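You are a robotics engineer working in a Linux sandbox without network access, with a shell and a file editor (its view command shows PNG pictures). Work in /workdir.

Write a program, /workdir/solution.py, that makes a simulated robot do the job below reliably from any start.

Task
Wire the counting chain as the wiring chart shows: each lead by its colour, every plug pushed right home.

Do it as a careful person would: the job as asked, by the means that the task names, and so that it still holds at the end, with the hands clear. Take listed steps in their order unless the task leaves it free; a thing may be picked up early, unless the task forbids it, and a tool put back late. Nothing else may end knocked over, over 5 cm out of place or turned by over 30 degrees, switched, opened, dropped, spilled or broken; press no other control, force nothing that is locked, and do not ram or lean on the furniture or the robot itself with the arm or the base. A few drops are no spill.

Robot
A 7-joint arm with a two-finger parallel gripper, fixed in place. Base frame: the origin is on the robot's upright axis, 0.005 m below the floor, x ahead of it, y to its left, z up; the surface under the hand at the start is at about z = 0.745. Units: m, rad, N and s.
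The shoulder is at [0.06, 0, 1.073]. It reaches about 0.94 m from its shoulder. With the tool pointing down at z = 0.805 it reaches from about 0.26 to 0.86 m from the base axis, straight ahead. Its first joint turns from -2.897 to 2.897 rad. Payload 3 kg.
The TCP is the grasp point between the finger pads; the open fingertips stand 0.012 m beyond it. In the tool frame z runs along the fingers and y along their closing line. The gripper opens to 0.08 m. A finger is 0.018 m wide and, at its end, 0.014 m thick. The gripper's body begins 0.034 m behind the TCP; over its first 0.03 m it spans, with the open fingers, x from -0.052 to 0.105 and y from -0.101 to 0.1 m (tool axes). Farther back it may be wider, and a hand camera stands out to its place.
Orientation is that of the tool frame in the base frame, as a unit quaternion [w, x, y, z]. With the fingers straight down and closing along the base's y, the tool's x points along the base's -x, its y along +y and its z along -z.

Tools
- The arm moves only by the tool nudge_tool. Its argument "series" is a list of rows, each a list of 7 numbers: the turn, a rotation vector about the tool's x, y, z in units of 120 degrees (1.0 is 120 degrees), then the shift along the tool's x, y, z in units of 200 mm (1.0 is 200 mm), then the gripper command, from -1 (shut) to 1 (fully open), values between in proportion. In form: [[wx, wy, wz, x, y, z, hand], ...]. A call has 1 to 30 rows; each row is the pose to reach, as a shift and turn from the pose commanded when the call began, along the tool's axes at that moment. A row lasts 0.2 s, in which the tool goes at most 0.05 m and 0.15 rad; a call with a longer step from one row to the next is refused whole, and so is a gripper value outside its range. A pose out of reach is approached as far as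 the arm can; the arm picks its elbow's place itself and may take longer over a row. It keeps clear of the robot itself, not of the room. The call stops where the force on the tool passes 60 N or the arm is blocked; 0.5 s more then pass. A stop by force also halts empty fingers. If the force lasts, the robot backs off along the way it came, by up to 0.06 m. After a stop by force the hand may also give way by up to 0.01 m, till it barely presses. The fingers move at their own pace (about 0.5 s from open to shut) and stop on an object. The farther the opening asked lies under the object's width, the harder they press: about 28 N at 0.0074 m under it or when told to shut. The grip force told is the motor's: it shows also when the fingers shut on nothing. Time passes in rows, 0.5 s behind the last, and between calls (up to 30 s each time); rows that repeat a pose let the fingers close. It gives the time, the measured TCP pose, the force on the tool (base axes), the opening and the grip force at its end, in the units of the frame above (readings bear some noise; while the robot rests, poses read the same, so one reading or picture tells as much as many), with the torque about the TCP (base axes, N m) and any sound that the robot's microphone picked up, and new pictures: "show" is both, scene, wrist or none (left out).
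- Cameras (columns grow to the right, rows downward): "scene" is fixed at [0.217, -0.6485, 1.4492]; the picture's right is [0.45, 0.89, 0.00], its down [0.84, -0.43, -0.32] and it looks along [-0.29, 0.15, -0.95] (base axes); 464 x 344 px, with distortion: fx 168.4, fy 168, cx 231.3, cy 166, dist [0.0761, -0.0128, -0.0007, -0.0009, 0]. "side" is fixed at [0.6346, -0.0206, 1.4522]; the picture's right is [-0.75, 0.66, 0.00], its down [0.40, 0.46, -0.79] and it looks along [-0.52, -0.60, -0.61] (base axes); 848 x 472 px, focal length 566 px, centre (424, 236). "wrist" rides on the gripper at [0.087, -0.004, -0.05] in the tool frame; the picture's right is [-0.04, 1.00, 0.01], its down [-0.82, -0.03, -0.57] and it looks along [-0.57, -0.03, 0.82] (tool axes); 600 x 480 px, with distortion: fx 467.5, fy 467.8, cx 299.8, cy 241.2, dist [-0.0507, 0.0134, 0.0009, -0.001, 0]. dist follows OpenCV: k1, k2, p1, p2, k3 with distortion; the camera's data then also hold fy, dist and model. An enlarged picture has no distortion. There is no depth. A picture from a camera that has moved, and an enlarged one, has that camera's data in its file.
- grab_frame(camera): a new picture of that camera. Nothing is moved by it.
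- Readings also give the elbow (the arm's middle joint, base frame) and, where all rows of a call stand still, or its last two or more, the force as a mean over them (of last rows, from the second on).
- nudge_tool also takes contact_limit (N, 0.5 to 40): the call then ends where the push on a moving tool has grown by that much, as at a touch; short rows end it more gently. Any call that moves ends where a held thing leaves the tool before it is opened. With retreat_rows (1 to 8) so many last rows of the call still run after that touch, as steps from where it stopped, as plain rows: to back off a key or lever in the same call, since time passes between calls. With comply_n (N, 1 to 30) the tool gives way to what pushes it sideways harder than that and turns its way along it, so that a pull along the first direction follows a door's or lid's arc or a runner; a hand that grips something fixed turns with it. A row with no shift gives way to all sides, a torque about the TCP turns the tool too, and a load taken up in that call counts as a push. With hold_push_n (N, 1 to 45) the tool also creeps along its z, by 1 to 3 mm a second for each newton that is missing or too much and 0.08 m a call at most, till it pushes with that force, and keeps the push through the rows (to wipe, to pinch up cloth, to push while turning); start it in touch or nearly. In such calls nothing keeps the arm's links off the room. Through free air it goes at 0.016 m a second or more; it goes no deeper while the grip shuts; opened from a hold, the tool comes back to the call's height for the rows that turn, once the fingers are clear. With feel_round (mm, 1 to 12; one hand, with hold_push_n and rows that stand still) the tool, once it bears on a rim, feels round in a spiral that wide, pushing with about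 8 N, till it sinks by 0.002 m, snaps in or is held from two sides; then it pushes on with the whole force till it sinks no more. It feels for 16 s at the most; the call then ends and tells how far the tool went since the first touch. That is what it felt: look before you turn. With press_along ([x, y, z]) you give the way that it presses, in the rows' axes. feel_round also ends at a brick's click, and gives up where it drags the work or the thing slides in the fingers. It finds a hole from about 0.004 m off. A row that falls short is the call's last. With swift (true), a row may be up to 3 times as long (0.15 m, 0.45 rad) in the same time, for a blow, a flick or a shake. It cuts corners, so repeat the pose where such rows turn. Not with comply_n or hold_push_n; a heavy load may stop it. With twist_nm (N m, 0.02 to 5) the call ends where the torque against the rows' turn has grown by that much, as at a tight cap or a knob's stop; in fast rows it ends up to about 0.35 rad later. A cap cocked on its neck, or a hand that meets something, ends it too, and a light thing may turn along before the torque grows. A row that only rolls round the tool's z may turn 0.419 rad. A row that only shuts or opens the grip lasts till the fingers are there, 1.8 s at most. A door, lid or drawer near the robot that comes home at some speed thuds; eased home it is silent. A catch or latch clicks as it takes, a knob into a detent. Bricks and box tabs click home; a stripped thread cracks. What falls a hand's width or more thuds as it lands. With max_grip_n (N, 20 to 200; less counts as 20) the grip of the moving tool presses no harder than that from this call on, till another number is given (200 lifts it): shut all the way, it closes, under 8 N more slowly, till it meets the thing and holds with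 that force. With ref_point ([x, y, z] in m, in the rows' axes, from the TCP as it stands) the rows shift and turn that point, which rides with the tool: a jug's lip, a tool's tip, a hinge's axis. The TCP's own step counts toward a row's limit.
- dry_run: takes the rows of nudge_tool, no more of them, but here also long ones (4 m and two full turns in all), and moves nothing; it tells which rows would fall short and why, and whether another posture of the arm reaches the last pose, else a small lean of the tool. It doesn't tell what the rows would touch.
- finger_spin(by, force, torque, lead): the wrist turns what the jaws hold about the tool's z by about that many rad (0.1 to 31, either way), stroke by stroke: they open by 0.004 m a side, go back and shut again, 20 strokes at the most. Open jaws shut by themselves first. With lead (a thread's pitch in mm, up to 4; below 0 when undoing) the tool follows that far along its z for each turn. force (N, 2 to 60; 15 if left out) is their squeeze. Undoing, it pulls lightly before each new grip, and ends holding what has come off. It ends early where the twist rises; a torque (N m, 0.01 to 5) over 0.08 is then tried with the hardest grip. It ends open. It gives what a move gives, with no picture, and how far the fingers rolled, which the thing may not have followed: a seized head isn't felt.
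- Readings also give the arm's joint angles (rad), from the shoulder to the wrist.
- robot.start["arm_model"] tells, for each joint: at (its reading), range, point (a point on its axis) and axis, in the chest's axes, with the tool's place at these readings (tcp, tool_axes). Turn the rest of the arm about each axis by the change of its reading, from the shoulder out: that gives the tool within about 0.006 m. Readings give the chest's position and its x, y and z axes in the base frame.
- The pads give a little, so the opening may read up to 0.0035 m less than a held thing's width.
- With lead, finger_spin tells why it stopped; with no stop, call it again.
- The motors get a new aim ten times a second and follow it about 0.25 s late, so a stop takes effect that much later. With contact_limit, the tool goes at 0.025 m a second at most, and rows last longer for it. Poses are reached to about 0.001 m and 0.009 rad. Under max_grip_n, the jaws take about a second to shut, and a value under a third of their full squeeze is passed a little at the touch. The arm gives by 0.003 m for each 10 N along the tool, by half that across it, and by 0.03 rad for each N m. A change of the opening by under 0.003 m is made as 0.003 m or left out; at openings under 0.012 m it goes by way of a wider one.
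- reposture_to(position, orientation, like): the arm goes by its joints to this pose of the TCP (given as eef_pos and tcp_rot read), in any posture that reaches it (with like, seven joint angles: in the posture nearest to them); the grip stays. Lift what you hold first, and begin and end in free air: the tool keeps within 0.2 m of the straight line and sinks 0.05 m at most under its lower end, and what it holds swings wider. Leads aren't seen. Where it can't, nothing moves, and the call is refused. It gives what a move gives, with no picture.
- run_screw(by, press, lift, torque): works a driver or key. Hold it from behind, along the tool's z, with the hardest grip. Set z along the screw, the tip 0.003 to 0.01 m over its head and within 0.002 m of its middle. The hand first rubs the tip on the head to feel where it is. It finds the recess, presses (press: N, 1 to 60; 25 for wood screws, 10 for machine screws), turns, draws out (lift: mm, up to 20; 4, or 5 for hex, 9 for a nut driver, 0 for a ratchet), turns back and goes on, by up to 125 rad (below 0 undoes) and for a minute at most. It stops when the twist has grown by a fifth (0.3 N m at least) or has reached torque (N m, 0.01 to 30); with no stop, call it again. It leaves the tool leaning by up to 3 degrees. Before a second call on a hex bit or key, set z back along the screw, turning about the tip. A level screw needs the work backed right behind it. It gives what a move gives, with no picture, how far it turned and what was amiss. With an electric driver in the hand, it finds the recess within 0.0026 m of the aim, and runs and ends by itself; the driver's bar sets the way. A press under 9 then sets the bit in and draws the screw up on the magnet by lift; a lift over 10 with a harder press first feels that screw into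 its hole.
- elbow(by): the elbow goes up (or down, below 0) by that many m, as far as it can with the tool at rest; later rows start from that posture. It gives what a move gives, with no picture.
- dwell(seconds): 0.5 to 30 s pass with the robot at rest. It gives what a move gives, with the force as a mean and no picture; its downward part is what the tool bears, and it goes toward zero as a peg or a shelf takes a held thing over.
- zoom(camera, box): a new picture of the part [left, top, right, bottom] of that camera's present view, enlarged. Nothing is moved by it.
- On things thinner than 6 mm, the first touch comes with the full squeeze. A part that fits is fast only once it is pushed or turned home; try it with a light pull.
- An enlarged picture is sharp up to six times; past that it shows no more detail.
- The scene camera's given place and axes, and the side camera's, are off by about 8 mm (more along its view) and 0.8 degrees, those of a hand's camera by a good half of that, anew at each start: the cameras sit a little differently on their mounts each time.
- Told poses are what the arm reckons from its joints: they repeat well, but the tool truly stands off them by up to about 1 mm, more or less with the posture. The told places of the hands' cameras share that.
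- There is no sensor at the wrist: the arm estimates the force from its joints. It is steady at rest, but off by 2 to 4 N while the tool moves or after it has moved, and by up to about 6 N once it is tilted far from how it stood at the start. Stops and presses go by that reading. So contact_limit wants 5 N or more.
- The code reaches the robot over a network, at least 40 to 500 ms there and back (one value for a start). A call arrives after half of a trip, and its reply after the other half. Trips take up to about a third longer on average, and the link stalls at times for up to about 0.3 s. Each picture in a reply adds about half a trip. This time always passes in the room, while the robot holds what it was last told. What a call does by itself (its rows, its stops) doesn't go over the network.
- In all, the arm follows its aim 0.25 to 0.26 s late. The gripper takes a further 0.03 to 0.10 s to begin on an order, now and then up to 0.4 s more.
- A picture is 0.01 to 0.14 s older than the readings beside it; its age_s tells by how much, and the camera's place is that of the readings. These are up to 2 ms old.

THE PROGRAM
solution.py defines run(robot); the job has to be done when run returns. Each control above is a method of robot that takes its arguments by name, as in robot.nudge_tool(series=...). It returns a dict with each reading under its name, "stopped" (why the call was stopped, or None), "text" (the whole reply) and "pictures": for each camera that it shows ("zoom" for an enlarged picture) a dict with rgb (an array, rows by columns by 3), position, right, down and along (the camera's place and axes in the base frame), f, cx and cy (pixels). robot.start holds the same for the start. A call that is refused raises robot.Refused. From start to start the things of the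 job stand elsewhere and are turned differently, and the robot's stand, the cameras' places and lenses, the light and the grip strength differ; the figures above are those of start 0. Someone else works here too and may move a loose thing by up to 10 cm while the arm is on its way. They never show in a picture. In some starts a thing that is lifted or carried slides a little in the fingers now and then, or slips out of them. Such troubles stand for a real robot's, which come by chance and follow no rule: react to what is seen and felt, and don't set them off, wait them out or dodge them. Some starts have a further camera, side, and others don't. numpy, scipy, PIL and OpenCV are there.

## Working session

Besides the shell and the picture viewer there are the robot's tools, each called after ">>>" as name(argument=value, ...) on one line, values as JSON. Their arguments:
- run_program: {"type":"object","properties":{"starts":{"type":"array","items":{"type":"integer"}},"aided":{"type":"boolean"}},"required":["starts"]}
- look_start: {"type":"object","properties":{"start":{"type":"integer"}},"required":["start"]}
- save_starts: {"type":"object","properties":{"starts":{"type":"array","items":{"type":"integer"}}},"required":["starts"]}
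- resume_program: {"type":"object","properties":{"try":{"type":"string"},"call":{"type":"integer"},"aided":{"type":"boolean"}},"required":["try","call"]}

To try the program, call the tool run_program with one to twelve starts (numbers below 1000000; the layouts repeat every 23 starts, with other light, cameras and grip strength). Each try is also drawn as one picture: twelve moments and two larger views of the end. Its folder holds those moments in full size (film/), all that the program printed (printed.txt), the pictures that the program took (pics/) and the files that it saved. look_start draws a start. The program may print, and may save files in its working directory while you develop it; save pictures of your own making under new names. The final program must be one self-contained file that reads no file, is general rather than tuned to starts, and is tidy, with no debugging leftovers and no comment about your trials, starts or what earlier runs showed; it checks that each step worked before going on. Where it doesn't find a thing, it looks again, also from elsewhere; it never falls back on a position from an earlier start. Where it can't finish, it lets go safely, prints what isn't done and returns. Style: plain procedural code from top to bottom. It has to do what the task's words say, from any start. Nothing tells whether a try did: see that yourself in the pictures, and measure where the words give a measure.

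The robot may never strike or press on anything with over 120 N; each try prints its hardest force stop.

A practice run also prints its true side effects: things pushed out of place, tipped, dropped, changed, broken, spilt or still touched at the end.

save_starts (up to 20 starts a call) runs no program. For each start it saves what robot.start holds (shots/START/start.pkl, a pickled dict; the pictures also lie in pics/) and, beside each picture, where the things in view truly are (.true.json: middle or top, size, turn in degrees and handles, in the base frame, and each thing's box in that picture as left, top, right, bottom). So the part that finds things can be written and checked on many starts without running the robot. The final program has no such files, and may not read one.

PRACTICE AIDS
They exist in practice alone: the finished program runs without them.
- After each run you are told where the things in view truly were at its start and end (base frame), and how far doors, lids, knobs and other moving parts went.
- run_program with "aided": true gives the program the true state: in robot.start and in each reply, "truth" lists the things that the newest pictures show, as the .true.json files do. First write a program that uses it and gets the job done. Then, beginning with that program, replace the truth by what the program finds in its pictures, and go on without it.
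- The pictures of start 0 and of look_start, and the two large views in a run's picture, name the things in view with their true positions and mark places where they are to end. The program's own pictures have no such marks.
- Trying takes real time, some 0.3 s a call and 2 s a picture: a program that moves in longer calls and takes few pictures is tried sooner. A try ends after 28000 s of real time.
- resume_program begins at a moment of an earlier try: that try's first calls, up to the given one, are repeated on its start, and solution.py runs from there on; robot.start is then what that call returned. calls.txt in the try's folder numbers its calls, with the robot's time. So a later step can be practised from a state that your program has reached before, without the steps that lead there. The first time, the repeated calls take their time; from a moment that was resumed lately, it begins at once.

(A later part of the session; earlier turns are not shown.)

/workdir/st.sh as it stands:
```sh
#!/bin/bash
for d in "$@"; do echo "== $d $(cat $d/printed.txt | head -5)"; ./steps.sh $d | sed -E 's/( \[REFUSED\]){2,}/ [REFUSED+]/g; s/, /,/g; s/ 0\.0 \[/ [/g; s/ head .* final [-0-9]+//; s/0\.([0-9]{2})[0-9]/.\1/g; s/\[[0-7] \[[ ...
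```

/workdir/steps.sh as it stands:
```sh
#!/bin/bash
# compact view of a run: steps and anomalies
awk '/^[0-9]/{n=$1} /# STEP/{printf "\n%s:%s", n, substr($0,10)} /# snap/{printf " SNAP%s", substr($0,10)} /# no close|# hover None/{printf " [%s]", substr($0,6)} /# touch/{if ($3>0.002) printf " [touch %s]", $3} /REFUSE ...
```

```bash
cd /workdir; ./st.sh runs/018_start* | sed -E 's/SNAP 19 \[[-0-9.,]+\]/S/g' | cut -c1-420; cat judge.py | head -40
```

```text
== runs/018_start136 
30: red 0 [.35,.12] -78 [.05,.22] -77 S
76: red 1 [.04,.22] -83 S
109: yellow draw 3.2 s 25 [.10,0.05] [0.17,.15] [w 1.5]
132: yellow 2 [0.22,.16] -127 [.18,.27] -88 [19 [-0.0,30.2,-0.3]] SNAP 26 [0.0,25.7,-1.6]
178: yellow 5 [.22,.23] -128 S
213: green 4 [.31,.21] -101 [.33,.25] -83 S
258: green 7 [.33,.25] -88 S
294: blue 3 [-.25,.28] 23 [.27,.25] -83 [REFUSED+] [short] [REFUSED+] [short] [REFUSED+] [short] [REFUSED+] [326 STOP stopped in row 1: the arm was blocked (arm near the robot's body); the commanded pose is n] [327 STOP stopped in row 1: the arm was blocked (arm near the robot's body); the commanded pose is n] [328 STOP stopped in row 1: the arm was blocked (arm near the robot's body); the commanded pose is n] [taut 
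347: blue 3 [.12,.36] -72 [.27,.25] -83 [REFUSED+] S
406: blue 6 [.26,.25] -91 S -0.7 -0.6 -0.4 -0.1 -0.0 0.0 -0.2 -0.1
real time 1208 cpu 18
== runs/018_start137 
33: yellow 5 [-.24,.14] 82 [-.18,.27] 88 [19 [0.2,31.5,3.4]] SNAP 26 [0.3,26.8,3.5]
81: yellow 2 [-.16,.28] 95 S
120: green 4 [-.22,.20] 98 [.32,.29] -94 S
164: green 7 [.32,.29] -103 [176 STOP stopped in row 9: the force on the tool passed its limit at 60 N (the readings are from af] [19 [-0.1,30.8,0.0]] SNAP 26 [-0.1,27.5,0.4]
203: red 1 [.38,.10] -89 [-.39,.36] 111 [REFUSED] S
255: red 0 [-.38,.37] 120 S
292: blue 3 [.36,.18] -66 [.27,.25] -83 [REFUSED+] [19 [0.5,31.1,-1.6]] [26 [0.5,31.0,-1.5]] [22 16 [0.2,30.9,-0.2]] SNAP 35 [0.3,27.7,0.6]
370: blue 6 [.27,.24] -67 S -0.4 0.5 -0.7 1.0 -0.4 -0.2 -0.5 0.8
real time 1135 cpu 15
== runs/018_start138 
30: yellow draw 4.4 s 35 [.12,.04] [.11,.20] [w 2.0]
52: yellow 2 [.17,.24] -129 [.20,.21] -71 S
99: yellow 5 [.20,.20] -72 S [missing]
142: green 4 [-.32,.14] 89 [.34,.23] -77 S
191: green 7 [.33,.23] -84 S
225: red draw 3.2 s 15 [-.12,.10] [-.21,.15] [w 2.3]
245: blue 3 [-0.18,.24] 80 [.27,.25] -83 S
294: blue 6 [0.27,.25] -91 S
328: red 0 [-.26,.14] 82 [.02,.24] -77 S
372: red 1 [.02,.23] -84 S -0.1 -0.3 -0.3 -0.1 -0.1 -0.3 -0.6 -0.8
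real time 1219 cpu 20
== runs/018_start139 
30: red 1 [.24,.14] -99 [-.39,.36] 111 S
73: red 0 [-0.39,.37] 121 S
110: yellow draw 2.7 s 55 [.04,.06] [.06,.15] [w 1.6]
131: yellow 5 [.15,.14] -85 [-.12,.34] 106 S
179: yellow 2 [-.12,.32] 97 [19 [-0.9,31.7,0.6]] SNAP 26 [-0.8,28.6,0.7]
213: green 4 [.18,.19] -76 [.33,.25] -83 [19 [-0.2,31.0,0.2]] SNAP 26 [-0.5,27.6,0.2]
256: green 7 [.32,.26] -89 S
292: blue 3 [.13,.24] -100 [.27,.25] -83 [REFUSED+] S
343: blue 6 [0.27,.25] -88 S 1.0 1.0 1.3 1.9 1.4 -0.4 0.1 -0.3
real time 1098 cpu 17
== runs/018_start140 
30: green draw 0.9 s -19 [-.32,.09] [-.37,.15] [w 12.6]
50: yellow 5 [-.18,.11] 97 [-.19,.25] 83 S
94: yellow 2 [-.18,0.26] 73 S
127: blue 3 [.37,.19] -65 [.27,.25] -83 [REFUSED+] [19 [0.4,33.7,1.7]] SNAP 26 [0.8,29.4,1.9]
177: blue 6 [0.26,.25] -96 S
211: green 4 [-.37,.17] 83 [.33,.25] -83 [19 [0.9,31.7,-0.1]] SNAP 26 [0.9,27.9,0.7]
257: green 7 [.34,.24] -79 S
291: red 0 [-.07,0.17] 72 [.02,.24] -77 S
335: red 1 [.02,.22] -105 S 0.0 0.1 0.0 0.8 1.3 0.2 0.4 0.2
real time 1082 cpu 18
== runs/018_start141 
30: yellow 5 [-.21,.12] 41 [-.23,.14] 60 [19 [-0.3,32.6,0.4]] SNAP 26 [-0.3,27.7,0.6]
73: yellow 2 [-.20,.15] 71 [19 [-0.1,34.3,-0.1]] [26 [-0.6,32.9,-0.4]] [22 16 [-0.3,32.8,-0.3]] SNAP 35 [-0.4,29.6,-0.6] [missing]
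119: red draw 1.0 s -19 [.33,.10] [.38,.15] [w 13.0]
140: red 1 [.40,.16] -85 [-.39,.36] 111 [REFUSED+] [19 [-0.3,33.4,0.6]] [26 [-0.0,31.8,0.6]] [22 16 [-0.1,31.7,0.5]] [35 [-0.0,31.7,0.7]] [35 6 [0.1,31.2,1.1]] SNAP 35 6 [0.0,28.3,0.9]
197: red 0 [-.41,.36] 126 [19 [-0.1,32.8,0.1]] [26 [-0.1,31.2,0.6]] [22 16 [0.1,31.2,0.4]] SNAP 35 [-0.0,27.6,0.6]
237: green 4 [.21,.31] -117 [0.29,.31] -94 [REFUSED+] [19 [0.1,32.1,-2.0]] [26 [0.0,30.7,-2.1]] SNAP 22 16 [0.1,27.3,0.2]
293: green 7 [.32,.28] -101 [19 [-0.9,32.7,-0.1]] [26 [-1.0,29.2,0.6]] [22 16 [-0.8,29.2,0.5]] [35 [-0.9,29.1,0.8]] SNAP 35 6 [-0.6,26.4,1.1]
334: blue 3 [-.08,0.32] 106 [.27,.25] -83 [REFUSED+] [19 [-0.7,33.4,-0.9]] [26 [-0.5,31.7,-0.6]] [22 16 [-0.5,31.6,-0.4]] [35 [-0.2,29.5,-0.2]] SNAP 35 6 [-0.5,27.9,0.0]
408: blue 6 [.28,.27] -118 [19 [0.1,33.4,0.0]] [26 [-0.2,31.9,0.5]] [22 16 [-0.1,31.9,0.4]] [35 [-0.0,31.7,0.7]] SNAP 35 6 [-0.3,28.4,1.1] 1.6 0.6 0.9 0.9 1.1 1.1 0.8 0.7
real time 1214 cpu 18
== runs/018_start142 
30: yellow draw 1.6 s -19 [.14,.10] [.21,.14] [w 13.3]
49: yellow 5 [.22,.14] -83 [-.23,0.17] 65 S
93: yellow 2 [-.22,.18] 67 S
126: blue 6 [.30,.19] -65 [-.12,.27] 88 [REFUSED+] S
181: blue 3 [-.11,.28] 92 S
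216: red 1 [.32,.15] -69 [-.39,.36] 111 [REFUSED+] S
266: red 0 [-0.39,.36] 116 S
301: green 4 [.23,.24] -52 [.33,.25] -83 [REFUSED+] S
370: green 7 [.32,.23] -109 S -0.5 -0.5 -0.5 -0.4 -0.1 -0.2 -0.5 -0.8
real time 1274 cpu 17
== runs/018_start143 
30: yellow draw 2.1 s 45 [.20,.08] [.27,.18] [w 1.5]
51: red 1 [-.31,.12] 85 [-.39,.36] 111 [19 [0.3,31.1,-1.8]] [26 [0.0,30.6,-1.5]] SNAP 22 16 [0.4,28.2,-1.1]
97: red 0 [-.39,.38] 136 S
134: yellow 5 [.34,.19] -65 [-.18,.27] 88 [REFUSED+] S
183: yellow 2 [-0.21,.27] 115 [19 [0.4,31.3,-0.8]] SNAP 26 [0.5,28.4,-0.5]
218: green 7 [.29,.11] -73 [.00,.30] 94 S
262: green 4 [-0.01,.30] 109 S
299: blue 3 [-.10,.34] 165 [.27,.25] -83 S
345: blue 6 [.26,.26] -94 S -1.0 1.0 1.5 -0.5 -0.1 0.2 -0.1 0.1
real time 1060 cpu 17
== runs/018_start144 
31: green draw 1.6 s -19 [.10,0.13] [.17,0.23] [w 12.9]
51: green 4 [.18,.23] -85 [.33,.25] -83 [19 [0.1,30.7,-3.7]] [26 [0.1,30.6,-3.7]] SNAP 22 16 [0.0,25.7,1.7]
105: green 7 [.33,.25] -98 S
142: yellow 2 [-.37,.12] 112 [0.2,.23] -77 [touch .001] [no touch]
160: blue 3 [-.09,.26] 127 [.27,.25] -83 [19 [-0.6,32.8,0.5]] SNAP 26 [-0.2,29.5,0.6]
206: blue draw 1.0 s 25 [.17,.30] [.21,.24] [w 2.2]
226: blue 6 [.26,.26] -125 [19 [0.6,31.9,-0.6]] SNAP 26 [0.6,27.7,-0.4]
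264: red 1 [-.19,.11] 53 [-.39,.36] 111 S
309: red 0 [-0.38,.35] 114 [19 [-0.2,30.8,0.8]] SNAP 26 [0.0,28.4,0.7]
346: yellow draw 1.2 s 15 [-0.33,.10] [-.32,.19] [w 2.2]
368: yellow 2 [-.37,.18] 88 [0.2,.23] -77 [19 [-0.2,33.4,-5.0]] [26 [-0.4,32.0,-5.2]] SNAP 22 16 [-0.1,27.4,-0.1]
422: yellow 5 [0.21,.21] -84 S 1.0 0.6 1.8 2.6 0.9 0.7 1.6 0.6
real time 1230 cpu 23
== runs/018_start145 
30: yellow draw 4.7 s 35 [-.16,.05] [-.10,.24] [w 1.2]
51: yellow 5 [-.17,.26] 120 [-.19,.25] 83 [19 [-0.3,33.3,1.4]] [26 [-0.6,32.2,1.2]] [22 16 [-0.4,32.1,0.9]] [35 [-0.4,32.1,1.0]] [35 6 [-0.4,32.1,1.1]] [35 6 [-0.4,32.1,1.0]] [44 [-0.4,32.0,1.1]] SNAP 48 8 [-0.8,44.4,-1.6] [shoulder .002 True]
119: yellow 2 [-.16,.26] 84 S
154: red 1 [.29,.10] -79 [-.39,.36] 111 [19 [-0.4,31.1,-2.1]] SNAP 26 [-0.4,27.4,-1.7]
202: red 0 [-.38,0.36] 109 S
240: blue 3 [0.34,.24] -58 [.27,.25] -83 [REFUSED+] S
309: blue 6 [.26,.25] -88 S
343: green 4 [.16,.23] -99 [.33,.25] -83 [19 [-0.4,38.2,0.1]] [19 [-0.4,33.1,-5.2]] [26 [-0.6,31.8,-4.9]] SNAP 22 16 [-0.2,28.7,-1.0]
410: green 7 [.33,.24] -83 [19 [-0.6,29.5,0.4]] SNAP 26 [-0.4,27.1,0.6] 0.6 0.3 -0.2 0.7 2.0 0.4 0.7 0.1
real time 1358 cpu 18
== runs/018_start146 
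30: red draw 1.0 s -19 [.34,.10] [.39,.15] [w 12.9]
49: red 1 [.41,.16] -94 [-.39,.36] 111 [19 [0.7,32.5,-0.6]] SNAP 26 [0.9,27.9,-0.5]
98: red 0 [-.38,.37] 123 S
136: yellow draw 2.3 s 15 [-.08,.10] [-.05,.23] [w 2.6]
157: yellow 2 [-.09,.23] 85 [.24,.11] -54 S
205: yellow 5 [.23,.10] -68 [19 [0.5,32.5,-0.3]] SNAP 26 [0.6,29.5,-0.2]
238: green 7 [.22,.20] -96 [-.05,.22] 77 [19 [0.2,32.1,0.2]] SNAP 26 [0.4,28.4,0.0]
287: green 4 [-.04,0.22] 86 S
322: blue 3 [0.32,.21] -64 [.27,.25] -83 [REFUSED+] S
392: blue 6 [.27,.24] -88 S -1.2 -1.4 -0.8 -0.7 -0.4 0.8 -0.3 -0.3
real time 1130 cpu 20
== runs/018_start147 
30: red 1 [.33,.15] -87 [-.39,.36] 111 S
78: red 0 [-.39,.36] 100 S
114: yellow draw 0.9 s -19 [.26,.11] [.29,.17] [w 12.6]
133: yellow 5 [.31,.17] -81 [-.18,.27] 88 [REFUSED+] [19 [-0.5,30.7,-0.5]] SNAP 26 [-0.4,27.4,-0.3]
182: yellow 2 [-.17,.27] 102 S
217: blue 3 [.16,.23] -86 [.27,.25] -83 [19 [-0.4,38.0,0.6]] [19 [-0.6,31.3,-4.3]] [26 [-0.6,31.2,-4.2]] SNAP 22 16 [-0.3,26.7,-0.6]
275: blue 6 [.26,.24] -86 S
308: green 4 [.08,.20] -97 [.33,.25] -83 [19 [-1.0,36.6,-0.3]] [19 [-0.4,35.0,-6.6]] [26 [0.1,31.7,-11.6]] [22 16 [0.1,31.7,-11.6]] [35 [0.1,31.7,-11.6]] [35 6 [0.1,31.7,-11.6]] [35 6 [0.1,31.7,-11.6]] [44 [0.1,31.7,-11.6]] [not in 10 .019]
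373: green 4 [-.08,.21] 65 [.33,.25] -83 [REFUSED+] [19 [-0.2,38.3,0.7]] [19 [0.0,38.7,-2.7]] [19 [-0.7,31.4,3.9]] [26 [-0.6,30.0,4.2]] SNAP 22 16 [-0.2,27.3,3.2]
459: green 7 [.33,.25] -84 [19 [-1.1,29.6,-1.4]] SNAP 26 [-0.9,26.8,-0.9] 0.2 0.3 -0.4 0.4 0.6 0.6 -0.2 0.4
real time 1499 cpu 18
from lib import *
# seated positions from the last truth of aided runs, in the program's rack frame
for d in sys.argv[1:]:
    L,pics=open_run(d);T={}
    for p in pics[-2:]:
        for t in p['truth'] or []:
            if 'plug' in t['name']:
                b=to_bench(np.array(t['centre']));k=abs(SOCKET_U-b[0]).argmin();T[k,t['name'][0]]=((b-[SOCKET_U[k],0,0])*1000).round(1).tolist()
    print(d,' '.join(f'{k}{c}{v}' for (k,c),v in sorted(T.items())))
```

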